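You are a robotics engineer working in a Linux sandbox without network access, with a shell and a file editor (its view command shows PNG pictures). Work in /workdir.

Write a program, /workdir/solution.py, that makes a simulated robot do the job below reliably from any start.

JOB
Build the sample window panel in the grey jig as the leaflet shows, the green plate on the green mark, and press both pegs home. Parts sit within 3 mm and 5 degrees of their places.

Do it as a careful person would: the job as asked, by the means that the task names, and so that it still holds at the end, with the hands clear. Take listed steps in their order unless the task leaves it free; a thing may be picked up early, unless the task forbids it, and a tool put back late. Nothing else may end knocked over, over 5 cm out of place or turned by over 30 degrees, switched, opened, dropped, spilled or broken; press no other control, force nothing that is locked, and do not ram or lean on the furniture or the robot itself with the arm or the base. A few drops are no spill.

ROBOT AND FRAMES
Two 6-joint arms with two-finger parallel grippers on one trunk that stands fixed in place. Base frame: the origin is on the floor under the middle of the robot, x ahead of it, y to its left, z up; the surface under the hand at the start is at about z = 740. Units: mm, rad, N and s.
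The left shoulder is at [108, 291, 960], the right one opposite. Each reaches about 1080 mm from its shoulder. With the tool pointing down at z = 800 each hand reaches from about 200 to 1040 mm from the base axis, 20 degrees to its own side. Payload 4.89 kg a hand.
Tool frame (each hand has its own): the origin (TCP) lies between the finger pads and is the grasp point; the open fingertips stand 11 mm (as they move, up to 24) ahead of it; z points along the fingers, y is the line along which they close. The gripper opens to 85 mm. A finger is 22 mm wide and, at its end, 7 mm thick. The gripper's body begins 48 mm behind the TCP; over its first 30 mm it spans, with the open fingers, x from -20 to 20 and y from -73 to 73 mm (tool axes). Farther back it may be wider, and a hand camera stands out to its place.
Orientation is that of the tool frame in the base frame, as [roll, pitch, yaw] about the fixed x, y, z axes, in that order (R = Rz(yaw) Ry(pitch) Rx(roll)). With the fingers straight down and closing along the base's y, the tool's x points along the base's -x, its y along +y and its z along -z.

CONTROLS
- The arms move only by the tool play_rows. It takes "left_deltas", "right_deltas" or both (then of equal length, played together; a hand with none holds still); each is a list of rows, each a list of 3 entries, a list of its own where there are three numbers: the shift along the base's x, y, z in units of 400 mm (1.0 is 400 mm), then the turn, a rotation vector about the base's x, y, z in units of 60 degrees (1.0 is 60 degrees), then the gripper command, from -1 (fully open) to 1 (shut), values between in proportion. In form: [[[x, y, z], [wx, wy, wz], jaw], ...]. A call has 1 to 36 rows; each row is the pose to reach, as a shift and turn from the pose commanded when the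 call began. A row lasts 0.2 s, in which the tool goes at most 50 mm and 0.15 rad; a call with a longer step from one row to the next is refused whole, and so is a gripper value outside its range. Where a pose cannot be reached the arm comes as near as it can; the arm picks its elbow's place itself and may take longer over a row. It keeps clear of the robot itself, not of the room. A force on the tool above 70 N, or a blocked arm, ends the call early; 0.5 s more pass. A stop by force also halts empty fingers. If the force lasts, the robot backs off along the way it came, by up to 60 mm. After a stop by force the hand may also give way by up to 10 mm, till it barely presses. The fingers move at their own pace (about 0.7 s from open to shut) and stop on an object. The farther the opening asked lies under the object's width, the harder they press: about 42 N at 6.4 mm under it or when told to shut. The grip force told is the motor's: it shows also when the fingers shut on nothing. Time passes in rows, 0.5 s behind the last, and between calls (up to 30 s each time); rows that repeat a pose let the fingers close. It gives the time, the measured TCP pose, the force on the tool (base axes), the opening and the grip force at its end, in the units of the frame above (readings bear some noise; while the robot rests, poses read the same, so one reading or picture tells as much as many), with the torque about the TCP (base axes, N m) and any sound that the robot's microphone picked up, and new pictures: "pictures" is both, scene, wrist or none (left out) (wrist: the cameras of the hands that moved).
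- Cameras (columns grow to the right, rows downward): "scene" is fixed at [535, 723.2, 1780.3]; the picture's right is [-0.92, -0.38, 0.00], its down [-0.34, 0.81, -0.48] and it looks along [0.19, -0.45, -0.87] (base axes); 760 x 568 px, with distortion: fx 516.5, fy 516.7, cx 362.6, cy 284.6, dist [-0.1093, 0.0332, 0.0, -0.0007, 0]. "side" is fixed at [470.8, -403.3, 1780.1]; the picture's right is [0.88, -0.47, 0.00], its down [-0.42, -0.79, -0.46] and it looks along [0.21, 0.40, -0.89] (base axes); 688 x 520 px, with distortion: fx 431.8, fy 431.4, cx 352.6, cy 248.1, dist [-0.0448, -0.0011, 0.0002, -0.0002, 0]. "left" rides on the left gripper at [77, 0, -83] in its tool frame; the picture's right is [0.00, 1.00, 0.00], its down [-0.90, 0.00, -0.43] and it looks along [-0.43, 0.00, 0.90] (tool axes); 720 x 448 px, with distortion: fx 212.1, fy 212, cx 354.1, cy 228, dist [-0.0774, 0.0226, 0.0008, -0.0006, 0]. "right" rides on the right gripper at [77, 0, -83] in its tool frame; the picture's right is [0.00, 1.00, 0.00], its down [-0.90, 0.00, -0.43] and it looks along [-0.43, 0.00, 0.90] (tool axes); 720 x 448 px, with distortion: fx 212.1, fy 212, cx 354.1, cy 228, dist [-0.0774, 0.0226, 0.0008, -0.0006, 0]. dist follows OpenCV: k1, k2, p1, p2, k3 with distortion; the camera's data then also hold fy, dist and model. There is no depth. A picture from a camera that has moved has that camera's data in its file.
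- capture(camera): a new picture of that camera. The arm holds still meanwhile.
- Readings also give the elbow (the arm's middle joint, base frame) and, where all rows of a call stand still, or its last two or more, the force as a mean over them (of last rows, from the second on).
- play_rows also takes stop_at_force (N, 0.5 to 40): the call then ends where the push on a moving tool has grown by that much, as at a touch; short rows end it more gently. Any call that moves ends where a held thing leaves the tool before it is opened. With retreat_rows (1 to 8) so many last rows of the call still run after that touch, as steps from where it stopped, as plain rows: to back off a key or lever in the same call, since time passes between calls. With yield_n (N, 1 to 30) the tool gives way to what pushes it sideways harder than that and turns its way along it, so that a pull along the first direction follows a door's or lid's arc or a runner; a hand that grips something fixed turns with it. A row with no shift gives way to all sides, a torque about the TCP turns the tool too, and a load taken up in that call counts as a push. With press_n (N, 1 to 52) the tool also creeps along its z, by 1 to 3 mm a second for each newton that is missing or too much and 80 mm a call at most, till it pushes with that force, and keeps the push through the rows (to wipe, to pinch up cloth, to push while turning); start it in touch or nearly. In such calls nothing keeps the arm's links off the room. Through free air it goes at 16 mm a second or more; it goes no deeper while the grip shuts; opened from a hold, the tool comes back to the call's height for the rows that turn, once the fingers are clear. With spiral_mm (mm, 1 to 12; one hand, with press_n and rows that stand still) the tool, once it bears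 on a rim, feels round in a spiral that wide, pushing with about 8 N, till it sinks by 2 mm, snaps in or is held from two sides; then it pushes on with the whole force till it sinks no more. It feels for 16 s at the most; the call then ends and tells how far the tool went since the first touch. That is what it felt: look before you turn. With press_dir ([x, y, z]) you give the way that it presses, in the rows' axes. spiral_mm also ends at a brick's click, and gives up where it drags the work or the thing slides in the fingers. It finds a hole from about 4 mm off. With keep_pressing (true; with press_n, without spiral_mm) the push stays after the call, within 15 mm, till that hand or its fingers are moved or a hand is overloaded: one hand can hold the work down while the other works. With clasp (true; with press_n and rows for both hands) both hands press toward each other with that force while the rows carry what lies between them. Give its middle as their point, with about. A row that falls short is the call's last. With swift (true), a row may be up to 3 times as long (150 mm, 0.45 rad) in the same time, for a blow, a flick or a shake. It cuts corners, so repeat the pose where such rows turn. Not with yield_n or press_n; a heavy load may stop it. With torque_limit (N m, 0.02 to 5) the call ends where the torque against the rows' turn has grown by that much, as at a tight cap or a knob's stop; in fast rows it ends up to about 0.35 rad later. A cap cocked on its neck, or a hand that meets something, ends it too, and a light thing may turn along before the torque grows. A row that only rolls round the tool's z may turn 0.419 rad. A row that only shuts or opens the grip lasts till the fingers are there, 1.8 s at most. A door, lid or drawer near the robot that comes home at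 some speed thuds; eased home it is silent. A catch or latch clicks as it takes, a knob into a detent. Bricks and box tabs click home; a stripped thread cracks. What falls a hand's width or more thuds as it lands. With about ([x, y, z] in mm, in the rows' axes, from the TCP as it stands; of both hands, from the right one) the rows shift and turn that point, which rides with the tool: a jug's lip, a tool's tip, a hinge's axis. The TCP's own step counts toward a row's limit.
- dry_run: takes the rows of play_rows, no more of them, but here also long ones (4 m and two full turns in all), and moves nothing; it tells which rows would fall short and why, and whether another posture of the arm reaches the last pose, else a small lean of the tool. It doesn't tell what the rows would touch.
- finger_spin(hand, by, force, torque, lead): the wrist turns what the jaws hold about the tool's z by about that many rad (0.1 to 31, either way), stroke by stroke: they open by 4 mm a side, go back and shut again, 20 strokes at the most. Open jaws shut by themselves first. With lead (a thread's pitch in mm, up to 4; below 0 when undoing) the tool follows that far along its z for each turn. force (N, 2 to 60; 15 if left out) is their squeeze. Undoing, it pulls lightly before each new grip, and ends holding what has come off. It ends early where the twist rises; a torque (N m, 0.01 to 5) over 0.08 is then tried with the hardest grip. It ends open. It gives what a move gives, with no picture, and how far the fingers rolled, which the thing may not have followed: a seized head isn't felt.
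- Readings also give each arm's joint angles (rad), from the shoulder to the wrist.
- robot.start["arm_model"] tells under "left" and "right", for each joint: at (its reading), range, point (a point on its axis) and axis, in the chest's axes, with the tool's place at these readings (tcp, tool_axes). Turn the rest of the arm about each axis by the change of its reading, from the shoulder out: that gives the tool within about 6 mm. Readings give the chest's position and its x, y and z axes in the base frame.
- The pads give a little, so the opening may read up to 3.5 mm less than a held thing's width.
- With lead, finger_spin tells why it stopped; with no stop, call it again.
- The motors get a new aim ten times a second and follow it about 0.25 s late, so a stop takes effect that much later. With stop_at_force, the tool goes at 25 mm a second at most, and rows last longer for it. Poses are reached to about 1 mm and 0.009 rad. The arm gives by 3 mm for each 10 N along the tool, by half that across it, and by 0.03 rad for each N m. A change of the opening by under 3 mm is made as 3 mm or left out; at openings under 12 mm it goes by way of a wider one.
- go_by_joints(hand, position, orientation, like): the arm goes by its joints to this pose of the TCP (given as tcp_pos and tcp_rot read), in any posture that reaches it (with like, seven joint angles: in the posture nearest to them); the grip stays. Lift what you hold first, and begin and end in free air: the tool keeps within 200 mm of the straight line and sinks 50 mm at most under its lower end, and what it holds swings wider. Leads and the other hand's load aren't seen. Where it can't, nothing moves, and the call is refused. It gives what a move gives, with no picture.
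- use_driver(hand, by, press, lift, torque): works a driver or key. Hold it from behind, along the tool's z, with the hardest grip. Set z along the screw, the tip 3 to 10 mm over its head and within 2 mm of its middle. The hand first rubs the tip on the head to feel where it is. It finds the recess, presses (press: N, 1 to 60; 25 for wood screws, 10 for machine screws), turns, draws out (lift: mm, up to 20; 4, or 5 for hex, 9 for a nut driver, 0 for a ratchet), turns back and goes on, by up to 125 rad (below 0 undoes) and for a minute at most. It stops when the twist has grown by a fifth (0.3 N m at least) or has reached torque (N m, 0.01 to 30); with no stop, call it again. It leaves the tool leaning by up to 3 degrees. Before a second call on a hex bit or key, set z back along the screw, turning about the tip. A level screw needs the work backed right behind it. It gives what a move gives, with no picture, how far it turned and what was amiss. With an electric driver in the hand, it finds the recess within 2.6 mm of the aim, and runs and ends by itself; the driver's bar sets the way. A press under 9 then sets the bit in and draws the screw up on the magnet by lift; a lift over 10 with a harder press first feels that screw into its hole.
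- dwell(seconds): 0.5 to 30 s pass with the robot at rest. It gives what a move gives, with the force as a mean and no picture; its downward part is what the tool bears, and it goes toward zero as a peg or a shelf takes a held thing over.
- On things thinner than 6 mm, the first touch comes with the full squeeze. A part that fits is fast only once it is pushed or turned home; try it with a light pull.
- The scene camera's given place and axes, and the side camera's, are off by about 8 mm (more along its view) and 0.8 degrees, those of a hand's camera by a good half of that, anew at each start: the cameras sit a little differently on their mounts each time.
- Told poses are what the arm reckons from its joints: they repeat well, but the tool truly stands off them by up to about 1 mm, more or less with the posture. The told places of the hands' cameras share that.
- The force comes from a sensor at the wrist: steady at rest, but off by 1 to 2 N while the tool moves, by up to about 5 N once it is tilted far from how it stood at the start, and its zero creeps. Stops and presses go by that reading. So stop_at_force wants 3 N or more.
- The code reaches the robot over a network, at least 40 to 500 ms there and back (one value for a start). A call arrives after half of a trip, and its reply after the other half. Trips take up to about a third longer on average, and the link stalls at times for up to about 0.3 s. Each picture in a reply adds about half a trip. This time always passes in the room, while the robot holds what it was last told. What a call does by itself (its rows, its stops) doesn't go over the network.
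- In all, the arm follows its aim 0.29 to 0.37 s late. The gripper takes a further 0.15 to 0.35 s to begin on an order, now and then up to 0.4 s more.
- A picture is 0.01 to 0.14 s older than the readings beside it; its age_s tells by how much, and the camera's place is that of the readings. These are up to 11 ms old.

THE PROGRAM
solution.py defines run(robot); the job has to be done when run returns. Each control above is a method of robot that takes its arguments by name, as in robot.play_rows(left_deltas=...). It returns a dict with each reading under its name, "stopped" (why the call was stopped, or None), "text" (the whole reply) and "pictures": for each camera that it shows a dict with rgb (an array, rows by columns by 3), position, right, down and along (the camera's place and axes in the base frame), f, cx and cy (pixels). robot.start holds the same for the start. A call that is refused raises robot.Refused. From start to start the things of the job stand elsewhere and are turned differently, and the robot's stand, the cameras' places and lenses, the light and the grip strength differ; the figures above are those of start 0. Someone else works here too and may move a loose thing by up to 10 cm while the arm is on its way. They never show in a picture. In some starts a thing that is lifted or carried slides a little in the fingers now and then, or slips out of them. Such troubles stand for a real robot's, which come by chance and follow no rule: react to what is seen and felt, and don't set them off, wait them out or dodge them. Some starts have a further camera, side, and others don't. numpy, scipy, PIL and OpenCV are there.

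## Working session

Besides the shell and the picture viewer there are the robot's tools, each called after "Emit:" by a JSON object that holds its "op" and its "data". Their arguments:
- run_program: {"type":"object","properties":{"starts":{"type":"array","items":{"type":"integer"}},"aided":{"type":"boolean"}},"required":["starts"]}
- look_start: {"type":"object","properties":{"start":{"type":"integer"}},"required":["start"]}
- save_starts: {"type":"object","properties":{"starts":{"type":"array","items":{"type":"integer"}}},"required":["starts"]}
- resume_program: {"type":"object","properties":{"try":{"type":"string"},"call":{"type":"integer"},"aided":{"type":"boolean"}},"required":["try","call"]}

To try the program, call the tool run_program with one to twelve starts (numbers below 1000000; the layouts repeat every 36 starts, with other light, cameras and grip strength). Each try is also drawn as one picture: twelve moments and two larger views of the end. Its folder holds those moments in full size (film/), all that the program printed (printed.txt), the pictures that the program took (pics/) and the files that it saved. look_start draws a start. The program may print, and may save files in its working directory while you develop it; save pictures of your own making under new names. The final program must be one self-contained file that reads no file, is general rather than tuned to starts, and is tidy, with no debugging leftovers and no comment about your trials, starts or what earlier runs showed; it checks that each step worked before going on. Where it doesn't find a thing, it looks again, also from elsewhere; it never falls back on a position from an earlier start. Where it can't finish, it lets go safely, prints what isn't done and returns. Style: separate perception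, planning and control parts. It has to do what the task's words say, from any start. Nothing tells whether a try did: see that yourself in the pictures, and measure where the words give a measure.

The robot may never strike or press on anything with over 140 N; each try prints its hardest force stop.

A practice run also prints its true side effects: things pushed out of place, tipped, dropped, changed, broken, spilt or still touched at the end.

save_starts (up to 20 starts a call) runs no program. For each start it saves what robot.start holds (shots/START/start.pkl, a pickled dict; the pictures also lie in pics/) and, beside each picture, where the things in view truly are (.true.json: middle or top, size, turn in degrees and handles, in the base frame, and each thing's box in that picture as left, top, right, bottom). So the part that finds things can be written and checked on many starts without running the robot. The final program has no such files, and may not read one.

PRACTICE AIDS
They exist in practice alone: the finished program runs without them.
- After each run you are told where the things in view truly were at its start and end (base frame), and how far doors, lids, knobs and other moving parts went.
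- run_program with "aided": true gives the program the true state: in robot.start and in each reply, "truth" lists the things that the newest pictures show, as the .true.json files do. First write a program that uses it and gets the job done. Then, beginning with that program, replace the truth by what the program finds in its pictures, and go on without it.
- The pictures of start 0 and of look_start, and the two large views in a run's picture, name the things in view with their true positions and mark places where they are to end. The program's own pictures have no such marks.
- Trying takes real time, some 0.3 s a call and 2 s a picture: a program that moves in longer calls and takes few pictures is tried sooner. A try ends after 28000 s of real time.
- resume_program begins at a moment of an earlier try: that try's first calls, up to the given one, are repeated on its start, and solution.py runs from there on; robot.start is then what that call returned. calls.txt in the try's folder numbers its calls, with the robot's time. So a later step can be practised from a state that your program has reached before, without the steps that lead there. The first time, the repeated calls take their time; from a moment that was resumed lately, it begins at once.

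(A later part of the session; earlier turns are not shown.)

```bash
cd /workdir; cat src/a_geometry.py src/b_models.py src/c_vision.py
```

```text
"""Builds the sample window panel in its jig: plates, studs, trimmers, insulation, board and pegs.

Parts of this file: geometry and models, perception, planning, control, and the job itself.
Lengths are in mm, angles in rad, poses are 4 x 4 matrices in the base frame unless said otherwise.
"""
import copy
import functools
import itertools
from collections import namedtuple

import cv2
import numpy as np
from scipy.spatial.transform import Rotation

# ======================================================================================
# Geometry
# ======================================================================================

X, Y, Z = np.eye(3)
DOWN = np.diag([-1.0, 1.0, -1.0])  # the tool pointing down, its camera toward the robot
rad = np.radians
norm = np.linalg.norm


def expm(vector):
    return Rotation.from_rotvec(vector).as_matrix()


def logm(matrix):
    return Rotation.from_matrix(matrix[:3, :3]).as_rotvec()


def pose(position=(0, 0, 0), rotation=np.eye(3)):
    """One pose, or a stack of them from stacks of positions or rotations."""
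    count = np.broadcast_shapes(np.shape(position)[:-1], np.shape(rotation)[:-2])
    out = np.tile(np.eye(4), (*count, 1, 1))
    out[..., :3, :3], out[..., :3, 3] = rotation, position
    return out


def flat_pose(x, y, z, yaw=0.0):
    return pose((x, y, z), expm(Z * yaw))


def inv(T):
    return pose(-T[:3, 3] @ T[:3, :3], T[:3, :3].T)


def apply(T, points):
    return np.asarray(points, float) @ T[:3, :3].T + T[:3, 3]


def shifted(T, offset):
    return pose(T[:3, 3] + offset, T[:3, :3])


def nudged(T, step):
    """T shifted by step[:3] and turned about its own origin by the rotation vector step[3:]."""
    return pose(T[:3, 3] + step[:3], expm(step[3:]) @ T[:3, :3])


def difference(T, reference):
    """The step that nudges reference onto T."""
    return np.r_[T[:3, 3] - reference[:3, 3], logm(T[:3, :3] @ reference[:3, :3].T)]


def yaw_of(T):
    return np.arctan2(T[1, 0], T[0, 0])


def wrap(angle):
    return (angle + np.pi) % (2 * np.pi) - np.pi


def unit(vector):
    return vector / np.maximum(norm(vector, axis=-1, keepdims=True), 1e-9)


def turn_between(a, b):
    """The shortest rotation vector that takes direction a to direction b."""
    axis = np.cross(a, b)
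    return unit(axis) * np.arctan2(norm(axis), a @ b)


def grid(*ticks):
    """All combinations of the ticks, one in a row."""
    return np.stack(np.meshgrid(*ticks), -1).reshape(-1, len(ticks))


def box(x, y, z):
    """An axis-aligned box from three (low, high) ranges, as its two extreme corners."""
    return np.sort(np.array([x, y, z], float), axis=1).T


def box_distance(boxes, points):
    """Signed distance of each point to the nearest of the boxes."""
    gaps = np.maximum(boxes[:, None, 0] - points, points - boxes[:, None, 1])
    return (norm(np.maximum(gaps, 0), axis=2) + np.minimum(gaps.max(2), 0)).min(0)


def surface_points(boxes, spacing):
    """Points on the faces of the boxes, at most spacing apart."""
    clouds = []
    for low, high in boxes:
        points = grid(*[np.linspace(a, b, int(np.ceil((b - a) / spacing)) + 1) for a, b in zip(low, high)])
        clouds.append(points[((points == low) | (points == high)).any(1)])
    return np.concatenate(clouds)


def sight_blocked(boxes, eye, points):
    """Which of the points are hidden from the eye by one of the boxes."""
    rays = points - eye
    scale = 1 / np.where(np.abs(rays) < 1e-9, 1e-9, rays)
    hidden = np.zeros(len(points), bool)
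    for low, high in boxes:
        a, b = (low - eye) * scale, (high - eye) * scale
        enter, leave = np.minimum(a, b).max(1), np.maximum(a, b).min(1)
        hidden |= (enter < leave) & (enter < 1) & (leave > 0)
    return hidden


# ======================================================================================
# Models of the things (each in its own frame: origin in the middle, x along it, z up)
# ======================================================================================

TIMBER_WIDTH, TIMBER_HEIGHT = 38.0, 63.0
NOTCH_WIDTH, NOTCH_DEPTH = 39.2, 8.0
PLATE_AT, STUD_AT, TRIMMER_AT, BAY_AT = 161.0, 81.0, 75.0, 118.0  # from the panel's middle
JIG_THICKNESS, POCKET_DEPTH, BOARD_THICKNESS = 18.0, 14.0, 9.0
PEG_HEAD, PEG_SHANK = 12.0, 29.0  # their lengths
PEG_HEAD_RADIUS, PEG_SHANK_RADIUS, PEG_TIP_RADIUS = 10.5, 6.0, 4.75
PEG_LYING = pose((0, 0, 8.9), expm(Y * rad(10)))  # how a peg lies over a point of a level surface


class Shape:
    """The visible edges of a thing, as closely spaced samples, and its bulk, as boxes."""

    def __init__(self, size, boxes):
        self.size = np.array(size, float)
        self.boxes = np.array(boxes, float).reshape(-1, 2, 3)
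        self.hull = np.array([[self.boxes[:, 0].min(0), self.boxes[:, 1].max(0)]])
        self.opaque = self.boxes + np.array([[0.15], [-0.15]])  # what surely hides its own far edges
        self.samples = np.zeros((0, 4, 3))  # point, tangent, normals of the two faces that meet
        self.tags = np.zeros(0, "U8")

    def bulk(self):
        return surface_points(self.hull, 22)

    def add_edge(self, a, b, face, other_face, tag, spacing=4.0, margin=1.5):
        a, b = np.array(a, float), np.array(b, float)
        length, tangent = norm(b - a), unit(b - a)
        count = max(2, int(length / spacing))
        for s in np.linspace(margin, length - margin, count):
            self._add([a + tangent * s, tangent, face, other_face], tag)

    def add_outline(self, corners, z, face, tag, walls=True, **options):
        """A closed outline at height z, with the material on its left."""
        for a, b in zip(corners, np.roll(corners, -1, axis=0)):
            wall = np.cross(unit(np.r_[np.subtract(b, a), 0]), Z) if walls else face
            self.add_edge([*a, z], [*b, z], face, wall, tag, **options)

    def add_hole(self, x, y, z, radius):
        for angle in np.linspace(0, 2 * np.pi, 16, endpoint=False):
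            out = np.array([np.cos(angle), np.sin(angle), 0])
            self._add([np.array([x, y, z]) + radius * out, np.cross(out, Z), Z, -out], "hole")

    def _add(self, sample, tag):
        self.samples = np.concatenate([self.samples, [sample]])
        self.tags = np.append(self.tags, tag)

    def edges_from(self, eye):
        """Points, tangents and tags of the edges that face an eye (given in the shape's frame)."""
        points, tangents, face, other_face = self.samples.transpose(1, 0, 2)
        sight = unit(eye - points)
        first, second = (face * sight).sum(1), (other_face * sight).sum(1)
        shown = np.maximum(first, second) > 0.08
        return points[shown], tangents[shown], self.tags[shown]


class PegShape(Shape):
    """A peg with its tip toward +x. Being round, it has an outline that depends on where it is seen from."""

    def __init__(self):
        self.end = (PEG_HEAD + PEG_SHANK) / 2
        self.neck = PEG_HEAD - self.end
        self.barrels = (-self.end, self.neck, PEG_HEAD_RADIUS), (self.neck, self.end, PEG_SHANK_RADIUS)
        super().__init__((2 * self.end, 2 * PEG_HEAD_RADIUS, 2 * PEG_HEAD_RADIUS),
                         [box((a, b), (-r, r), (-r, r)) for a, b, r in self.barrels])
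        self.opaque = self.boxes * [1, 0.68, 0.68]

    def edges_from(self, eye):
        toward = unit(eye * [0, 1, 1])
        aside = np.cross(X, toward)
        edges = [(X * x + s * r * aside, X) for a, b, r in self.barrels for x in np.arange(a + 2, b - 1, 2.0) for s in (-1, 1)]
        for x, r, facing in ((-self.end, PEG_HEAD_RADIUS, -1), (self.neck, PEG_HEAD_RADIUS, 1), (self.end, PEG_TIP_RADIUS, 1)):
            half = toward * (-1 if (eye[0] - x) * facing > 0 else 1)
            for angle in np.linspace(-1.2, 1.2, int(r)):
                out = half * np.cos(angle) + aside * np.sin(angle)
                if x != self.neck or abs(r * np.sin(angle)) > PEG_SHANK_RADIUS + 0.5:
                    edges.append((X * x + r * out, np.cross(X, out)))
        return *np.array(edges).transpose(1, 0, 2), np.full(len(edges), "top")


def rectangle(x, y):
    return np.array([(x[0], y[0]), (x[1], y[0]), (x[1], y[1]), (x[0], y[1])], float)


def beam_shape(length, width, height, notch_at=None, bevel=0.9):
    """A beam with eased edges; with notch_at it has two notches in its +y face, that far from its middle."""
    x, y, z = length / 2, width / 2, height / 2
    floor = y - NOTCH_DEPTH
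    outline, boxes = [(-x, -y), (x, -y), (x, y)], [box((-x, x), (-y, y), (-z, z))]
    if notch_at:
        inner, outer = notch_at - NOTCH_WIDTH / 2, notch_at + NOTCH_WIDTH / 2
        outline += [(outer, y), (outer, floor), (inner, floor), (inner, y),
                    (-inner, y), (-inner, floor), (-outer, floor), (-outer, y)]
        boxes = [box((-x, x), (-y, floor), (-z, z))]
        boxes += [box(span, (-y, y), (-z, z)) for span in ((-x, -outer), (-inner, inner), (outer, x))]
    outline = np.array(outline + [(-x, y)])
    shape = Shape((length, width, height), boxes)
    shape.add_outline(outline, z - bevel, Z, "top")
    shape.add_outline(outline, bevel - z, -Z, "bottom")
    for before, corner, after in zip(np.roll(outline, 1, 0), outline, np.roll(outline, -1, 0)):
        a, b = unit(np.r_[corner - before, 0]), unit(np.r_[after - corner, 0])
        if np.cross(a, b)[2] > 0:
            shape.add_edge([*corner, -z], [*corner, z], np.cross(a, Z), np.cross(b, Z), "upright", margin=4.0)
    return shape


def plate_shape():
    shape = beam_shape(240.0, TIMBER_WIDTH, TIMBER_HEIGHT, STUD_AT)
    shape.add_hole(0, 0, TIMBER_HEIGHT / 2, 6.0)
    return shape


def board_shape():
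    x, y, z, window_x, window_y = 180.0, 100.0, BOARD_THICKNESS / 2, 55.5, 61.5
    boxes = [box((s * window_x, s * x), (-y, y), (-z, z)) for s in (-1, 1)]
    boxes += [box((-x, x), (s * window_y, s * y), (-z, z)) for s in (-1, 1)]
    shape = Shape((2 * x, 2 * y, 2 * z), boxes)
    shape.add_outline(rectangle((-x, x), (-y, y)), z, Z, "top", spacing=6.0)
    shape.add_outline(rectangle((-window_x, window_x), (-window_y, window_y))[::-1], z, Z, "top")
    for s in (-1, 1):
        shape.add_hole(s * PLATE_AT, 0, z, 6.3)
    return shape


def jig_shape():
    """The jig; its origin is on its floor, and its +y end bears the green mark."""
    boxes = [box((-139, 139), (-199, 199), (-JIG_THICKNESS, 0))]
    for sx in (-1, 1):
        for sy in (-1, 1):
            boxes += [box((sx * 120.5, sx * 136), (sy * 127, sy * 196), (0, POCKET_DEPTH)),
                      box((sx * 87, sx * 136), (sy * 180.5, sy * 196), (0, POCKET_DEPTH)),
                      box((sx * 103, sx * 136), (sy * 127, sy * 141.5), (0, POCKET_DEPTH))]
    shape = Shape((278, 398, 0), boxes)
    for s in (-1, 1):
        shape.add_edge((s * 139, -120, 0), (s * 139, 120, 0), Z, Z, "rim", spacing=6.0)
        shape.add_outline(rectangle((-134.7, -115.7), (s * 60 - 25.3, s * 60 + 25.3)), 0, Z, "label", walls=False)
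    shape.add_outline(rectangle((-99.8, 99.5), (142.0, 178.8)), 0, Z, "mark", walls=False)
    shape.add_outline(rectangle((-100.1, 100.2), (-180.0, -142.7)), 0, Z, "mark", walls=False)
    return shape


def leaflet_shape():
    """The room that the leaflet and its pallet take up behind the jig, in the jig's frame."""
    steps = [box((258 + 0.7 * (z - 32), 600), (-225, 225), (z, z + 15)) for z in range(32, 300, 15)]
    return Shape((342, 450, 330), [box((258, 600), (-240, 240), (-JIG_THICKNESS, 32))] + steps)


def finger_tip(opening):
    """How far the fingertips stand ahead of the TCP."""
    return np.sqrt(57.5 ** 2 - (opening / 2 - 5.5) ** 2) - 33.0


def gripper_boxes(opening):
    """The bulk of the fingers, their links and the palm, in the tool frame."""
    tip, y = finger_tip(opening), opening / 2
    boxes = [box((-32, 32), (-42, 42), (-140, -72)), box((-20, 20), (-45, 45), (-80, -50))]
    for s in (-1, 1):
        boxes += [box((-11, 11), (s * y, s * (y + 8)), (tip - 38, tip)),
                  box((-8, 8), (s * y, s * (y + 13)), (tip - 38, tip - 17)),
                  box((-18, 18), (s * y, s * (y + 15)), (tip - 55, tip - 37)),
                  box((-14, 14), (s * y, s * (y + 32)), (-90, tip - 44)),
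                  box((-20, 20), (s * (y / 2 + 2), s * (y + 15)), (-90, tip - 50))]
    return np.array(boxes)


@functools.lru_cache(maxsize=None)
def hand_bulk(opening):
    """Points on the surface of the whole hand, with its camera, in the tool frame."""
    fittings = [box((64, 104), (-15, 15), (-116, -75)), box((32, 70), (-6, 6), (-135, -98)),
                box((-58, -30), (-20, 20), (-122, -72))]
    return np.concatenate([surface_points(gripper_boxes(opening)[2:], 11), surface_points(fittings, 20),
                           surface_points(gripper_boxes(opening)[:2], 20)])


PLATE = plate_shape()
STUD = beam_shape(298.6, TIMBER_WIDTH, TIMBER_HEIGHT, TRIMMER_AT)
TRIMMER = beam_shape(139.0, TIMBER_WIDTH, TIMBER_HEIGHT)
BLOCK = beam_shape(122.0, 46.0, 61.0, bevel=1.8)
BOARD = board_shape()
PEG = PegShape()
STAND = beam_shape(100.0, 40.0, 28.0)
JIG = jig_shape()
LEAFLET = leaflet_shape()


class Body:
    """A shape at a pose."""

    def __init__(self, shape, T):
        self.shape, self.T = shape, T


# ======================================================================================
# Perception: pictures, and fitting the models' edges to them
# ======================================================================================

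class Mount:
    """How a camera truly sits relative to the place told for it, how its arm's poses are off, and its colour cast."""

    def __init__(self):
        self.T, self.arm_error = np.eye(4), np.eye(4)
        self.balance = np.ones(3, np.float32)


class View:
    """A hand camera's picture. It knows the tool's pose, and the boxes in the tool frame that block its sight."""

    def __init__(self, picture, mount, told_tool, blinkers):
        self.image = cv2.GaussianBlur(np.asarray(picture["rgb"], np.float32), (0, 0), 0.6)
        u, _, vt = np.linalg.svd(np.array([picture["right"], picture["down"], picture["along"]], float).T)
        self.told = pose(picture["position"], u @ vt)
        self.focal = np.array([picture["f"], picture.get("fy", picture["f"])], float)
        self.centre = np.array([picture["cx"], picture["cy"]], float)
        self.dist = np.array(picture.get("dist", np.zeros(5)), float)
        self.mount, self.told_tool, self.blinkers = mount, told_tool, blinkers

    @property
    def T(self):
        return self.mount.arm_error @ self.told @ self.mount.T

    @property
    def eye(self):
        return self.T[:3, 3]

    def lens(self, local):
        """Pixels of points given in the camera's frame; far off the picture for those behind it."""
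        depth = np.maximum(local[..., 2], 1e-3)
        x, y = np.clip(local[..., 0] / depth, -4, 4), np.clip(local[..., 1] / depth, -4, 4)
        k1, k2, p1, p2, k3 = self.dist
        r2 = x * x + y * y
        gain = 1 + r2 * (k1 + r2 * (k2 + r2 * k3))
        bent = np.stack([x * gain + 2 * p1 * x * y + p2 * (r2 + 2 * x * x),
                         y * gain + 2 * p2 * x * y + p1 * (r2 + 2 * y * y)], -1)
        return bent * self.focal + self.centre

    def project(self, points):
        return self.lens(apply(inv(self.T), points))

    def sights(self, pixels):
        """The directions in which these pixels look."""
        matrix = np.array([[self.focal[0], 0, self.centre[0]], [0, self.focal[1], self.centre[1]], [0, 0, 1]])
        flat = cv2.undistortPoints(pixels.reshape(-1, 1, 2).astype(float), matrix, self.dist).reshape(pixels.shape)
        return flat @ self.T[:3, :2].T + self.T[:3, 2]

    def colours(self, pixels, interpolation=cv2.INTER_LINEAR):
        """Colours at a two-dimensional array of pixels."""
        return cv2.remap(self.image, pixels.astype(np.float32), None, interpolation, borderMode=cv2.BORDER_REPLICATE)

    def clear_of_gripper(self):
        """A mask of the pixels that show the room."""
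        mask = np.zeros(self.image.shape[:2], np.uint8)
        mask[3:-3, 3:-3] = 1
        steps = grid(*[np.linspace(0, 1, 3)] * 3)
        for low, high in self.blinkers + np.array([[-1.0], [1.0]]):
            pixels = self.project(apply(self.mount.arm_error @ self.told_tool, low + steps * (high - low)))
            cv2.fillConvexPoly(mask, cv2.convexHull(np.clip(pixels, -9e3, 9e3).astype(np.int32)), 0)
        return cv2.erode(mask, np.ones((5, 5), np.uint8))

    def shows(self, pixels):
        """Which pixels lie in the picture and are not covered by the gripper."""
        if getattr(self, "_mask_for", None) is not self.mount.T:
            self._mask, self._mask_for = self.clear_of_gripper(), self.mount.T
        return self._mask[self.cells(pixels)] > 0

    def cells(self, pixels):
        """The rows and columns nearest to pixels."""
        return tuple(np.clip(np.rint(pixels[..., 1 - i]), 0, self.image.shape[i] - 1).astype(int) for i in (0, 1))


def visible_edges(body, view, others=(), tags=None):
    """The edge samples of a body, in its own frame, that this view should show."""
    eye = apply(inv(body.T), view.eye)
    points, tangents, names = body.shape.edges_from(eye)
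    world = apply(body.T, points)
    keep = view.shows(view.project(world))
    if tags:
        keep &= np.isin(names, tags)
    lifted = points + unit(eye - points) * 2.0
    keep &= ~sight_blocked(body.shape.opaque, eye, lifted)
    for other in others:
        if other is not body and norm(other.T[:3, 3] - body.T[:3, 3]) < 600:
            local = inv(other.T)
            margin = np.array([[-2.0, -2.0, 0.5], [2.0, 2.0, 0.5]]) * (other.shape is not JIG)
            boxes = other.shape.boxes[other.shape is JIG:] + margin
            keep &= ~sight_blocked(boxes, apply(local, view.eye), apply(local, world))
    return points[keep], tangents[keep], names[keep]


def edge_profiles(view, points, tangents, reach):
    """Pixels and picture normals of edge samples, and the colour contrast along those normals."""
    pixels = view.project(points)
    along = unit(view.project(points + tangents * 0.5) - pixels)
    normals = along[:, ::-1] * [1, -1]
    offsets = np.arange(-reach - 1.5, reach + 1.6, 0.5)
    lines = pixels[:, None] + normals[:, None] * offsets[:, None]
    colours = sum(view.colours(lines + along[:, None] * s, cv2.INTER_CUBIC) for s in (-1, 0, 1)) / 3
    contrast = norm(colours[:, 4:] - colours[:, :-4], axis=2) * view.shows(lines[:, 2:-2])
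    return pixels, normals, offsets[2:-2], contrast


def match_edges(body, view, reach, others=(), tags=None):
    """Finds each visible edge sample in the picture, within reach pixels of where it is expected."""
    points, tangents, names = visible_edges(body, view, others, tags)
    if not len(points):
        return None
    pixels, normals, offsets, contrast = edge_profiles(view, apply(body.T, points),
                                                       tangents @ body.T[:3, :3].T, reach)
    before, middle, after = contrast[:, :-2], contrast[:, 1:-1], contrast[:, 2:]
    peaks = (middle > before) & (middle >= after) & (before > 0) & (after > 0)
    liking = np.sqrt(middle) * peaks * np.exp(-0.5 * (offsets[1:-1] / reach) ** 2)
    best = (np.arange(len(points)), liking.argmax(1))
    a, b, c = before[best], middle[best], after[best]
    offset = offsets[1:-1][best[1]] + 0.25 * (a - c) / np.minimum(a - 2 * b + c, -1e-6)
    weight = np.clip((b - 8) / 32, 0, 1) * peaks[best]
    return dict(view=view, points=points, tangents=tangents, tags=names, normals=normals, weight=weight,
                pixels=pixels + normals * np.where(weight > 0, offset, 0)[:, None])


def edge_errors(body, match):
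    """Pixel errors of matched edges, with their slopes by the body's pose and the camera's mount."""
    view = match["view"]
    world = apply(body.T, match["points"])
    local = apply(inv(view.T), world)
    pixels = view.lens(local)
    errors = ((pixels - match["pixels"]) * match["normals"]).sum(1)
    slope = np.stack([((view.lens(local + axis * 0.01) - pixels) * match["normals"]).sum(1) * 100
                      for axis in np.eye(3)], 1)
    in_base = slope @ view.T[:3, :3].T
    return errors, np.c_[in_base, np.cross(world - body.T[:3, 3], in_base), -slope, -np.cross(local, slope)]


def fit_pose(body, views, doubt, reaches=(6, 3, 2), others=(), tags=None, mount=None):
    """Moves the body till its edges lie on those in the views, and tells what share of them do.

    doubt holds how far its present pose may be off, as three shifts and three turns in level axes along it.
    Other bodies may hide it. A mount that is given is adjusted along with the pose.
    """
    prior = body.T
    mount_doubt = [5, 5, 10, 0.01, 0.01, 0.01] if mount else np.full(6, 1e-9)
    axes = np.eye(12)
    axes[:3, :3] = axes[3:6, 3:6] = expm(Z * yaw_of(prior))
    stiffness = axes @ np.diag(1 / np.r_[doubt, mount_doubt] ** 2) @ axes.T
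    share = 0.0
    for reach in reaches:
        matches = list(filter(None, (match_edges(body, view, reach, others, tags) for view in views)))
        if sum(len(match["points"]) for match in matches) < 10:
            return 0.0
        weights = np.concatenate([match["weight"] for match in matches])
        for scale in (reach / 2, reach / 3, reach / 4, reach / 4):
            errors, slopes = map(np.concatenate, zip(*(edge_errors(body, match) for match in matches)))
            trust = weights / (1 + (errors / scale) ** 2) ** 2
            drift = np.r_[difference(body.T, prior), difference(mount.T, np.eye(4)) if mount else np.zeros(6)]
            step = -np.linalg.solve(slopes.T @ (slopes * trust[:, None]) + stiffness,
                                    slopes.T @ (errors * trust) + stiffness @ drift)
            body.T = nudged(body.T, step[:6])
            if mount:
                mount.T = mount.T @ pose(step[6:9], expm(step[9:]))
        share = float(np.mean((np.abs(errors) < 1.0) & (weights > 0.15)))
    return share


class EdgeMap:
    """How near each pixel of a view lies to an edge, for each of eight directions. Rates many poses at once."""

    def __init__(self, view, tolerance):
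        across, down = (cv2.Sobel(view.image, cv2.CV_32F, *order) / 4 for order in ((1, 0), (0, 1)))
        xx, xy, yy = (across * across).sum(2), (across * down).sum(2), (down * down).sum(2)
        angle = np.arctan2(2 * xy, xx - yy) / 2
        strength = np.sqrt((xx + yy + np.hypot(xx - yy, 2 * xy)) / 2)
        slopes = [(strength * part(angle)).astype(np.int16) for part in (np.cos, np.sin)]
        self.view, self.nearness = view, np.zeros((8, *angle.shape), np.float32)
        for least in (14, 40):
            edges = cv2.Canny(*slopes, least * 0.7, least, L2gradient=True) > 0
            for k in range(8):
                alike = edges & (np.abs(wrap(2 * angle - k * np.pi / 4)) < 0.7)
                distance = cv2.distanceTransform((~alike).astype(np.uint8), cv2.DIST_L2, 3)
                self.nearness[k] += np.clip(1 - distance / tolerance, 0, 1) / 2

    def at(self, points, tangents):
        """How well the picture bears out edges given in the camera's frame; NaN where it cannot show them."""
        pixels = self.view.lens(points)
        along = self.view.lens(points + tangents) - pixels
        direction = np.rint(np.arctan2(along[..., 0], -along[..., 1]) * 8 / np.pi).astype(int) % 8
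        return np.where(self.view.shows(pixels), self.nearness[(direction, *self.view.cells(pixels))], np.nan)

    def support(self, samples, poses):
        """The same for the edge samples of a shape at each of many poses."""
        points, tangents, face, other_face = samples.transpose(1, 0, 2)
        in_camera = inv(self.view.T) @ poses
        turns, places = in_camera[:, :3, :3], in_camera[:, None, :3, 3]
        sight = -places @ turns - points
        facing = np.maximum((sight * face).sum(2), (sight * other_face).sum(2)) > 0
        turns = turns.transpose(0, 2, 1)
        return np.where(facing, self.at(points @ turns + places, tangents @ turns), np.nan)


def mean_support(support, doubt):
    """The mean of each row. Rows with few entries count for less."""
    return np.nansum(support, -1) / (np.isfinite(support).sum(-1) + doubt)


def best_apart(poses, scores, shape, count, apart):
    """The best-scoring poses of a shape whose corners lie at least that far apart."""
    corners = grid(*shape.hull[0].T) @ poses[:, :3, :3].transpose(0, 2, 1) + poses[:, None, :3, 3]
    scores, chosen = scores.copy(), []
    while len(chosen) < count and scores.max() > -np.inf:
        chosen.append(poses[scores.argmax()])
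        scores[norm(corners - corners[scores.argmax()], axis=2).max(1) < apart] = -np.inf
    return chosen


def slipped(T, pads, step):
    """A pose after a slip between the pads: a shift and a turn in their frame. Takes a stack of slips too."""
    return pads @ pose(step[..., :3], expm(step[..., 3:])) @ inv(pads) @ T


def slip_between(T, reference, pads):
    return difference(inv(pads) @ T @ inv(reference) @ pads, np.eye(4))


class HoldWatch:
    """The top face of a part as it was when gripped. Its outline and its grain show how it moves between the pads."""

    SIDEWAYS = np.array([0, 1, 0, 0, 0, 1])  # those parts of a slip which the pictures tell better than the grasp does
    GRAIN_STEPS = np.diag([0, 0.2, 0.5, 0, 0.008, 0])[[1, 2, 4]]

    def __init__(self, part, view, pads):
        self.shape = part.shape
        seen = self.by_outline(view, part.T)[1]
        T = slipped(part.T, pads, slip_between(seen, part.T, pads) * self.SIDEWAYS)
        self.outline_error = inv(seen) @ T
        middle = apply(inv(T), pads[:3, 3])
        xs, ys = middle[0] + np.arange(-110, 110, 1.0), middle[1] + np.arange(-17, 17, 0.4)
        self.points = np.stack(np.broadcast_arrays(xs[:, None], ys, part.shape.size[2] / 2), -1)
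        on_face = box_distance(part.shape.boxes, self.points.reshape(-1, 3) - Z * 3) < -2.5
        mask = on_face.reshape(len(xs), -1) & view.shows(view.project(apply(T, self.points)))
        self.mask = cv2.erode(mask.astype(np.float32), np.ones((3, 3)))
        self.pattern = self.grain(view, T)
        self.slopes = np.stack([(self.grain(view, slipped(T, pads, step)) - self.grain(view, slipped(T, pads, -step))) / 2
                                for step in self.GRAIN_STEPS], 1)

    def grain(self, view, T):
        """The lengthwise lines on the face if the part is at T. Shadows are broader, and so are left out."""
        shade = np.log(view.colours(view.project(apply(T, self.points))).sum(-1) + 20)

        def smooth(across):
            return np.divide(*[cv2.GaussianBlur(v * self.mask, (0, 0), across, sigmaY=3) + 1e-6 for v in (shade, 1)])

        lines = (smooth(0.8) - smooth(4))[self.mask > 0]
        return unit(np.tanh(lines / (2 * lines.std() + 1e-6)))

    def by_grain(self, view, T, pads):
        """How like the first grain the view is at the best pose near T, and that pose."""
        for _ in range(12):
            T = slipped(T, pads, np.linalg.lstsq(self.slopes, self.pattern - self.grain(view, T))[0] @ self.GRAIN_STEPS)
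        return self.grain(view, T) @ self.pattern, T

    def by_outline(self, view, T):
        """The share of the outline that the view shows at the best pose near T, and that pose."""
        trial = Body(self.shape, T)
        return fit_pose(trial, [view], [3, 2, 2, 0.003, 0.03, 0.01], (8, 5, 3, 2, 2), tags=("top", "hole")), trial.T

    def follow(self, view, T, pads):
        """The pose of the part that was last known at T, or None. A slip counts only if outline and grain both show it."""
        poses = slipped(T, pads, grid(np.arange(-21, 22, 1.5), [0], np.arange(-12, 17, 4), [0], np.arange(-0.64, 0.65, 0.04), [0]))
        support = EdgeMap(view, 5).support(self.shape.samples[np.isin(self.shape.tags, ("top", "hole"))], poses)
        scores = mean_support(support, 10)
        trials = []
        for guess in [T @ inv(self.outline_error)] + best_apart(poses, scores, self.shape, 5, 4):
            share, outlined = self.by_outline(view, guess)
            outlined = outlined @ self.outline_error
            likeness, grained = self.by_grain(view, outlined, pads)
            merit = share + max(likeness, 0.5) + 0.15 * (not trials)
            trials.append((merit, outlined, grained if likeness > 0.75 else outlined))
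        merit, *witnesses = max(trials, key=lambda trial: trial[0])
        by_outline, by_grain = (slip_between(seen, T, pads) * [1, 1, 1, 0, 1, 1] for seen in witnesses)
        _state["merit"] = [round(float(t[0]), 2) for t in trials], by_outline, by_grain
        if merit < 1.15:
            return None
        agreed = np.median([by_outline, by_grain, np.zeros(6)], axis=0)
        sure = (np.abs(agreed[[0, 2, 4]]) > [1.5, 1.3, 0.011]).any()
        return slipped(T, pads, (by_outline + 2 * by_grain) / 3 * (1 if sure else self.SIDEWAYS))
```

```bash
cd /workdir; cat src/d_search.py src/e_scene.py src/f_kinematics.py
```

```text
# ======================================================================================
# Perception: searching the bench
# ======================================================================================

JIG_GREY = np.array([0.945, 1.0, 1.055])


def colours_at(view, points):
    """Balanced colours that a view shows at a two-dimensional array of points; NaN where it shows none."""
    pixels = view.project(points)
    colours = view.colours(pixels) * view.mount.balance
    colours[~view.shows(pixels) | (unit(view.eye - points)[..., 2] < 0.5)] = np.nan
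    return colours


def patch(body, x, y, z, count=7):
    """A grid of points on a body."""
    return apply(body.T, grid(np.linspace(*x, count), np.linspace(*y, count), [z]))[None]


def median_colour(views, points):
    colours = np.concatenate([colours_at(view, points).reshape(-1, 3) for view in views])
    colours = colours[np.isfinite(colours[:, 0])]
    return np.median(colours, axis=0) if len(colours) else np.zeros(3)


def balance_colours(mount, views, jig):
    grey = median_colour(views, patch(jig, (-90, 90), (-110, 110), 0))
    mount.balance = (mount.balance * JIG_GREY * grey.mean() / grey).astype(np.float32)


def hues(colours):
    """How warm and how green colours are."""
    red, green, blue = np.moveaxis(colours, -1, 0)
    total = red + green + blue + 10
    return (red - blue) / total, (green - red) / total


def material_of(colour):
    warm, green = hues(colour)
    if green > 0.025:
        return "green" if warm > 0.02 else "paint"
    if warm > 0.15 and green < -0.07:
        return "brown"
    return "pine" if warm > 0.015 else "other"


def woodiness(colours):
    """Brightness, dimmed where the colour is too cool for wood or cork."""
    return colours.max(-1) * np.clip((hues(colours)[0] + 0.02) / 0.04, 0.3, 1)


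def greenness(colours):
    return 600 * np.clip(hues(colours)[1], 0, 0.3)


def brownness(colours):
    return 600 * np.clip(hues(colours)[0] - 0.04, 0, 0.3)


def in_brown(view):
    """The view with only its brownness left, in which the shaded side of a peg stands out from a dark table."""
    tinted = copy.copy(view)
    tinted.image = np.repeat(brownness(view.image * view.mount.balance)[..., None] / 2, 3, axis=2)
    return tinted


class PlaneMap:
    """What all views agree on in a level plane: each cell holds the lowest value that any of them shows."""

    def __init__(self, views, z, area, feature, known=(), cell=2.5):
        self.corner, self.cell, self.z = np.array([area[0][0], area[1][0]]), cell, z
        xs, ys = np.arange(*area[0], cell), np.arange(*area[1], cell)
        points = np.stack(np.broadcast_arrays(xs[:, None], ys[None, :], z), -1)
        self.values = np.full(points.shape[:2], np.nan, np.float32)
        for view in views:
            self.values = np.fmin(self.values, feature(colours_at(view, points)))
        for body in known:
            inside = box_distance(body.shape.boxes, apply(inv(body.T), points.reshape(-1, 3))) < 3
            self.values[inside.reshape(self.values.shape)] = 0

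    def search(self, inside, outside, spacing, most, turn_step=rad(3)):
        """Poses at which all inside strips are high and all outside strips low, best first.

        Strips are (x range, y range) in the frame of the thing sought, which may be turned by half a turn.
        """
        strips = [grid(*[np.linspace(*span, int(np.clip(np.ptp(span) / 8, 2, 8))) for span in strip])
                  for strip in inside + outside]
        starts, sizes = np.cumsum([0] + [len(s) for s in strips[:-1]]), np.array([len(s) for s in strips])
        samples = np.concatenate(strips)
        border = int(norm(samples, axis=1).max() / self.cell) + 2
        seen = np.pad(np.isfinite(self.values), border).astype(np.float32)
        values = np.pad(np.nan_to_num(self.values), border).astype(np.float32)
        solid = norm(samples[:starts[len(inside)]], axis=1).min() < 30
        likely = cv2.blur(values, (5, 5)) > 45 if solid else np.pad(np.ones(self.values.shape, bool), border)
        rows, columns = np.nonzero(likely & (seen > 0))
        if not solid:
            rows, columns = (v[(rows % 2 == 0) & (columns % 2 == 0)] for v in (rows, columns))
        centres = rows * values.shape[1] + columns
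        best, best_yaw = np.zeros(len(centres)), np.zeros(len(centres))
        for yaw in np.arange(0, np.pi, turn_step):
            offsets = np.rint(samples @ expm(Z * yaw)[:2, :2].T / self.cell).astype(int) @ [values.shape[1], 1]
            cells = centres[:, None] + offsets
            counts = np.add.reduceat(seen.ravel()[cells], starts, axis=1)
            means = np.add.reduceat(values.ravel()[cells], starts, axis=1) / np.maximum(counts, 1)
            high, low = means[:, :len(inside)], means[:, len(inside):]
            score = 0.7 * (high.min(1) - low.max(1)) + 0.3 * (high.mean(1) - low.mean(1))
            score = score / (high.mean(1) + 40) * ((counts / sizes).min(1) > 0.3)
            best, best_yaw = np.maximum(best, score), np.where(score > best, yaw, best_yaw)
        places = (np.c_[rows, columns] - border) * self.cell + self.corner
        found = []
        while len(found) < most and len(best) and best.max() > 0.08:
            i = best.argmax()
            found.append(flat_pose(*places[i], self.z, best_yaw[i]))
            best[norm(places - places[i], axis=1) < spacing] = 0
        return found

    def rectangles(self, length, width, most):
        """Poses of bright rectangles of this size."""
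        x, y = length / 2, width / 2
        cuts = np.linspace(-x + 5, x - 5, 5)
        inside = [((a, b), (-y + 9, y - 9)) for a, b in zip(cuts, cuts[1:])]
        inside += [((-x + 5, x - 5), (s * (y - 6), s * (y - 4))) for s in (-1, 1)]
        inside += [((s * (x - 8), s * (x - 4)), (-y + 6, y - 6)) for s in (-1, 1)]
        outside = [((-x, x), (s * (y + 4), s * (y + 8))) for s in (-1, 1)]
        outside += [((s * (x + 4), s * (x + 9)), (-y + 4, y - 4)) for s in (-1, 1)]
        return self.search(inside, outside, 30, most)

    def boards(self, most):
        inside = [((s * 70, s * 172), (-92, 92)) for s in (-1, 1)] + [((-60, 60), (s * 68, s * 93)) for s in (-1, 1)]
        outside = [((-170, 170), (s * 106, s * 112)) for s in (-1, 1)]
        outside += [((s * 186, s * 192), (-90, 90)) for s in (-1, 1)] + [((-48, 48), (-54, 54))]
        return self.search(inside, outside, 40, most)

    def pegs(self, most):
        inside = [((x - 5, x + 5), (-2.5, 2.5)) for x in (-11, 0, 11)]
        outside = [((-20, 20), (s * 15, s * 19)) for s in (-1, 1)] + [((s * 26, s * 30), (-8, 8)) for s in (-1, 1)]
        return self.search(inside, outside, 20, most, rad(10))


def straight_edges(view):
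    """The directions in which a view sees the two ends of each of its long straight edges."""
    found = cv2.createLineSegmentDetector().detect(np.clip(view.image.mean(2), 0, 255).astype(np.uint8))[0]
    ends = np.zeros((1, 2, 2)) if found is None else found.reshape(-1, 2, 2)
    sights = view.sights(ends)
    return sights[(norm(ends[:, 0] - ends[:, 1], axis=1) > 30) & view.shows(ends).all(1) & (sights[..., 2] < 0).all(1)]


def lines_in_space(maps, heights, centre, radius):
    """Straight edges near a place that several views agree on, as their two ends, the most telling first."""
    pairs, shares, lines = grid(heights, heights)[..., None], np.linspace(0.08, 0.92, 6)[:, None], []
    for own in maps:
        for sights in straight_edges(own.view):
            ends = own.view.eye + sights * (pairs - own.view.eye[2]) / sights[:, 2:]
            ends = ends[(norm(ends[..., :2] - centre[:2], axis=2) < radius).all(1)]
            if len(ends):
                spans = ends[:, 1:] - ends[:, :1]
                support = mean_support(np.concatenate(
                    [other.at(apply(inv(other.view.T), ends[:, :1] + shares * spans), unit(spans) @ other.view.T[:3, :3])
                     for other in maps if other is not own], axis=1), 5)
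                best = support.argmax()
                lines.append((support[best] ** 3 * np.sqrt(norm(spans[best])), ends[best]))
    return [ends for _, ends in sorted(lines, key=lambda line: -line[0])]


def poses_along(shape, ends):
    """Poses of a shape that put one of its lengthwise edges on a line."""
    length, along = norm(ends[1] - ends[0]), unit(ends[1] - ends[0])
    spare = max(shape.size[0] - length, 0) / 2 + 4
    slides, rolls, ways = grid(np.arange(-spare, spare + 1, 5.0), rad(np.arange(0, 360, 5)), [-1, 1]).T
    line = pose(ends.mean(0), expm(turn_between(X, along)))
    corners = np.c_[slides, ways * shape.size[1] / 2, np.full(len(ways), shape.size[2] / 2)]
    return line @ pose(rotation=expm(X * rolls[:, None])) @ pose(corners)


def find_jig(views, floor_z):
    """The jig as these views show it, or None."""
    plane = PlaneMap(views, floor_z, ((300, 1150), (-500, 700)), greenness)
    best, best_share = None, 0.45
    for mark in plane.rectangles(200, 37, 3):
        for yaw in (0, np.pi):
            jig = Body(JIG, mark @ flat_pose(0, 0, 0, yaw) @ pose((0, -PLATE_AT, 0)))
            share = fit_pose(jig, views, [20, 20, 20, 0.02, 0.02, 0.1], (12, 8, 5, 3, 2))
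            if share > best_share and len(visible_edges(jig, views[-1])[0]) > 150:
                best, best_share = jig, share
    return best


def calibrate(mount, views, jig):
    """Fits a hand camera's mount and the jig's pose to views of the jig from several sides."""
    share = fit_pose(jig, views, [10, 10, 10, 1e-4, 1e-4, 0.05], (14, 10, 6, 4, 2, 2), mount=mount)
    balance_colours(mount, views, jig)
    return share



# ======================================================================================
# Perception: what is known of the bench
# ======================================================================================

Kind = namedtuple("Kind", "name shape material count")
SOLE = Kind("sole plate", PLATE, "green", 1)
HEAD = Kind("head plate", PLATE, "pine", 1)
STUDS = Kind("stud", STUD, "pine", 2)
TRIMMERS = Kind("trimmer", TRIMMER, "pine", 2)
BLOCKS = Kind("insulation block", BLOCK, "brown", 2)
SHEATHING = Kind("board", BOARD, "pine", 1)
PEGS = Kind("peg", PEG, "brown", 2)
PEG_STAND = Kind("peg stand", STAND, "pine", 1)

HALF_TURN = flat_pose(0, 0, 0, np.pi)
FLIPS = [np.eye(4)] + [pose(rotation=expm(axis * np.pi)) for axis in (X, Y, Z)]  # these leave a box as it is
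CRISP_EDGES = ("top", "hole", "rim", "label", "mark")  # those that no shadow blurs
BATTEN_HEIGHT = 32.0
PANEL_HEIGHT = TIMBER_HEIGHT + BOARD_THICKNESS


class Part(Body):
    def __init__(self, kind, T):
        super().__init__(kind.shape, T)
        self.kind, self.seated = kind, False

    @property
    def centre(self):
        return self.T[:3, 3]


def is_level(shape, T):
    """Whether a part lies the way it does on the table at the start."""
    return T[2, 2] > (0.95 if shape is PEG else 0.9993)


def lying(shape, T):
    """The pose of a part that lies level over a pose on some surface."""
    return T @ (PEG_LYING if shape is PEG else pose(Z * shape.size[2] / 2))


def footing(shape, T):
    """The pose on its surface of a part that lies level."""
    return T @ inv(lying(shape, np.eye(4)))


def nearest_views(views, body, count=4):
    """The views that show most of a body, and largest."""
    def worth(view):
        shown = len(visible_edges(body, view, tags=CRISP_EDGES)[0])
        return shown * max(unit(view.eye - body.T[:3, 3])[2], 0) / norm(view.eye - body.T[:3, 3])
    return sorted(views, key=worth, reverse=True)[:count]


class Scene:
    def __init__(self, jig):
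        self.jig, self.parts = jig, []

    @property
    def floor_z(self):
        return self.jig.T[2, 3]

    @property
    def table_z(self):
        return self.floor_z - JIG_THICKNESS

    @property
    def bodies(self):
        return [self.jig] + self.parts

    @property
    def bench(self):
        """The x and y ranges in which parts may lie."""
        x, y = self.jig.T[:2, 3]
        return (x - 380, x + 470), (y - 700, y + 700)

    def surfaces(self, kind):
        """The heights at which a part of this kind may lie, the usual one first."""
        others = {SHEATHING: [self.table_z, self.floor_z + TIMBER_HEIGHT], PEGS: [self.floor_z, self.floor_z + PANEL_HEIGHT]}.get(kind, [self.floor_z])
        return [self.table_z + BATTEN_HEIGHT * (kind is SHEATHING)] + others

    def seated(self, *kinds):
        return [part for part in self.parts if part.seated and (part.kind in kinds or not kinds)]

    def loose(self, *kinds):
        return [part for part in self.parts if not part.seated and (part.kind in kinds or not kinds)]

    def missing(self, kind):
        return kind.count - sum(part.kind is kind for part in self.parts)

    def discover(self, kind, views, area=None, surface=None):
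        """Adds those parts of a kind that lie level in the views and that are not known yet."""
        surface, size = surface or self.surfaces(kind)[0], kind.shape.size
        if kind is PEGS:
            guesses = PlaneMap(views, surface + 10, area or self.bench, brownness, self.parts).pegs(8)
        else:
            plane = PlaneMap(views, surface + size[2], area or self.bench, woodiness, self.parts)
            guesses = plane.boards(2) if kind is SHEATHING else plane.rectangles(*size[:2], 5)
        for guess in guesses:
            part = Part(kind, lying(kind.shape, flat_pose(*guess[:2, 3], surface, yaw_of(guess))))
            if self.missing(kind) and all(norm(part.centre - other.centre) > min(size[1], 35) for other in self.parts):
                near = nearest_views(views, part)
                if self.refit(part, near, 6) and self.material(part, near) == kind.material:
                    self.parts.append(part)

    def depth_of(self, points):
        """How deep each point lies in the table or in a known thing; below zero where it is clear of all."""
        depth = self.table_z - points[:, 2]
        for body in self.bodies + [Body(LEAFLET, self.jig.T)]:
            local = apply(inv(body.T), points)
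            near = box_distance(body.shape.hull, local) < 10
            depth[near] = np.maximum(depth[near], -box_distance(body.shape.boxes, local[near]))
        return depth

    def discover_fallen(self, kind, views, place):
        """Adds a part that may lie any way up and lean on others. Straight edges that belong to nothing known give the lead."""
        shape, maps = kind.shape, [EdgeMap(view, 5) for view in views]
        samples = shape.samples[::len(shape.samples) // 70]
        leads, guesses = [], []
        for ends in lines_in_space(maps, self.table_z + np.arange(0, 170, 5.0), place, 340):
            points = np.linspace(*ends, 5)
            known = np.median(self.depth_of(points)) > -4
            if len(leads) < 14 and not known and all(norm(np.cross(points - a, unit(b - a)), axis=1).max() > 4 for a, b in leads):
                leads.append(ends)
                poses = poses_along(shape, ends)
                inner = surface_points(shape.hull, 50) @ poses[:, :3, :3].transpose(0, 2, 1) + poses[:, None, :3, 3]
                depths = self.depth_of(inner.reshape(-1, 3)).reshape(len(poses), -1).max(1)
                poses = poses[(depths < 8) & (depths > -20)]
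                if len(poses):
                    scores = mean_support(np.concatenate([edges.support(samples, poses) for edges in maps], axis=1), 30)
                    guesses += [(scores[i], poses[i]) for i in np.argsort(-scores)[:20]]
        trials = []
        for guess in best_apart(*map(np.array, list(zip(*guesses))[::-1]), shape, 6, 12) if guesses else []:
            rough = Body(shape, guess)
            fit_pose(rough, views, [8, 8, 8, 0.1, 0.05, 0.05], (6, 4, 3), self.bodies)
            for flip in FLIPS if shape in (PLATE, STUD) else FLIPS[:1]:
                part = Part(kind, rough.T @ flip)
                share = fit_pose(part, views, [5, 5, 5, 0.1, 0.03, 0.03], (4, 3, 2), self.bodies)
                trials.append((share * (self.material(part, views) == kind.material), part))
        _dbg[:] = leads, guesses, trials
        share, part = max(trials, key=lambda trial: trial[0], default=(0, None))
        if share > 0.55:
            self.parts.append(part)

    @staticmethod
    def material(part, views):
        """What the face of a part that is turned up seems to be made of."""
        if part.kind is PEGS:
            return material_of(median_colour(views, patch(part, (-15, 12), (-2, 2), 5)))
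        axis, half = np.abs(part.T[2, :3]).argmax(), part.shape.size / 2
        points = grid(np.linspace(0.4, 0.8, 7) if part.kind is SHEATHING else np.linspace(0.2, 0.4, 7),
                      *[np.linspace(-0.3, 0.3, 4)] * 2) * half
        points[:, axis] = half[axis] * np.sign(part.T[2, axis])
        return material_of(median_colour(views, apply(part.T, points)[None]))

    def refit(self, part, views, reach=8):
        """Fits a loose part anew, where it may have been shifted a little. Tells whether the views show it there."""
        others = [body for body in self.bodies if body is not part]
        guesses, level = [part.T], is_level(part.shape, part.T)
        if level and part.shape in (PLATE, STUD, PEG):
            guesses.append(lying(part.shape, footing(part.shape, part.T) @ HALF_TURN))
        doubt = [10, 10, 1.0, 0.003, 0.003, 0.5 if part.kind is PEGS else 0.1] if level else [6, 6, 1.5, 0.02, 0.01, 0.06]
        trials = [Body(part.shape, T) for T in guesses]
        views = [in_brown(view) for view in views] if part.kind is PEGS else views
        shares = [fit_pose(trial, views, doubt, (reach, reach / 2, 3, 2), others, CRISP_EDGES if level else None)
                  for trial in trials]
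        if max(shares) < (0.62 if level else 0.5):
            return False
        part.T = trials[np.argmax(shares)].T
        if level:
            foot = footing(part.shape, part.T)
            surface = min(self.surfaces(part.kind), key=lambda z: abs(z - foot[2, 3]))
            if abs(surface - foot[2, 3]) < 4:
                part.T = lying(part.shape, flat_pose(*foot[:2, 3], surface, yaw_of(foot)))
        return True

    def refit_seated(self, part, views):
        """Measures a part that has been put into the jig. Tells whether the views show it there."""
        before = part.T
        share = fit_pose(part, views, [3, 3, 3, 0.004, 0.03, 0.02], (6, 3, 2, 2), self.bodies, CRISP_EDGES)
        if share < 0.6:
            part.T = before
        return share >= 0.6

# ======================================================================================
# Planning: reach, paths, grasps
# ======================================================================================

class Kinematics:
    """Closed-form reach of one arm, from the model that the robot tells."""

    def __init__(self, model, chest):
        points, axes, tcp = np.array(model["point"]), np.array(model["axis"]), np.array(model["tcp"])
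        pitch_axis, pointing = axes[1], np.array(model["tool_axes"])[2]

        def in_arm_plane(vector):
            return norm(vector - pitch_axis * (vector @ pitch_axis))

        self.mirror = np.array([1, np.sign(points[0, 1]), 1])
        self.base = points[0] + chest
        self.hand = (tcp - points[5]) @ pointing
        wrist = tcp - self.hand * pointing
        self.upper, self.fore = in_arm_plane(points[3] - points[1]), in_arm_plane(points[4] - points[3])
        self.link, self.sideways = in_arm_plane(wrist - points[4]), abs((wrist - points[0]) @ pitch_axis)
        self.roll_limit = model["range"][6][1]

    def solve(self, T):
        """The arm's heading, the last joint's angle, the reach to spare and the wrist link's direction."""
        pointing, tool_x = T[:3, 2] * self.mirror, T[:3, 0] * self.mirror
        wrist = (T[:3, 3] - self.base) * self.mirror - self.hand * pointing
        radius = np.sqrt(max(wrist[0] ** 2 + wrist[1] ** 2 - self.sideways ** 2, 1.0))
        heading = np.arctan2(wrist[1], wrist[0]) + np.arctan2(self.sideways, radius)
        outward = np.array([np.cos(heading), np.sin(heading), 0])
        pitch = np.arctan2(-pointing[2], pointing @ outward)
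        link = outward * np.sin(pitch) + Z * np.cos(pitch)
        stretch = np.hypot(radius - self.link * np.sin(pitch), wrist[2] - self.link * np.cos(pitch))
        roll = np.arctan2(np.cross(link, tool_x) @ pointing, -link @ tool_x)
        return heading, roll, min(self.upper + self.fore - stretch, stretch - 250, radius - 280), link * self.mirror

    def wrist_spheres(self, T):
        """Centres and radii of spheres that fill the wrist at a tool pose."""
        heading, _, _, link = self.solve(T)
        sideways = np.array([-np.sin(heading), np.cos(heading), 0]) * self.mirror
        wrist = T[:3, 3] - self.hand * T[:3, 2]
        centres = [wrist + T[:3, 2] * s for s in (90, 45, 0, -25)] + [wrist - link * self.link / 2]
        centres += [wrist - link * self.link + sideways * s for s in (0, 45, 90, 135)] + [wrist - link * (self.link + 25)]
        return np.array(centres), 44.0

    def reaches(self, T, spare=6.0):
        _, roll, left_over, _ = self.solve(T)
        return left_over >= spare and abs(roll) < self.roll_limit - 0.08

    def coordinates(self, T):
        """Position, lean and a yaw that is continuous over the last joint's range."""
        lean = turn_between(-Z, T[:3, 2])
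        heading, roll, _, _ = self.solve(T)
        about = self.mirror[1] * (roll + heading)
        return np.r_[T[:3, 3], lean[:2], about + wrap(yaw_of(expm(-lean) @ T[:3, :3] @ DOWN) - about)]

    def line(self, start, goal, shift=45.0, turn=0.14, ease=True):
        """Tool poses from start to goal, at most shift and turn apart."""
        a, b = self.coordinates(start), self.coordinates(goal)
        span = b - a
        rows = max(norm(span[:3]) / shift, (norm(span[3:5]) + abs(span[5])) / turn)
        count = max(1, int(np.ceil(rows + (2 if ease and rows > 1 else 0))))
        paces = np.minimum(np.minimum(np.arange(1, count + 1), np.arange(count, 0, -1)) / 3, 1) if ease else np.ones(count)
        steps = a + span * (np.cumsum(paces) / paces.sum())[:, None]
        return [pose(c[:3], expm([c[3], c[4], 0]) @ expm(Z * c[5]) @ DOWN) for c in steps]


def tool_pose(position, yaw=0.0, pitch=0.0, roll=0.0):
    """The tool pointing down, turned by yaw; a positive pitch leans its tip away from its camera."""
    return pose(position, expm(Z * yaw) @ expm(-Y * pitch) @ expm(X * roll) @ DOWN)
```

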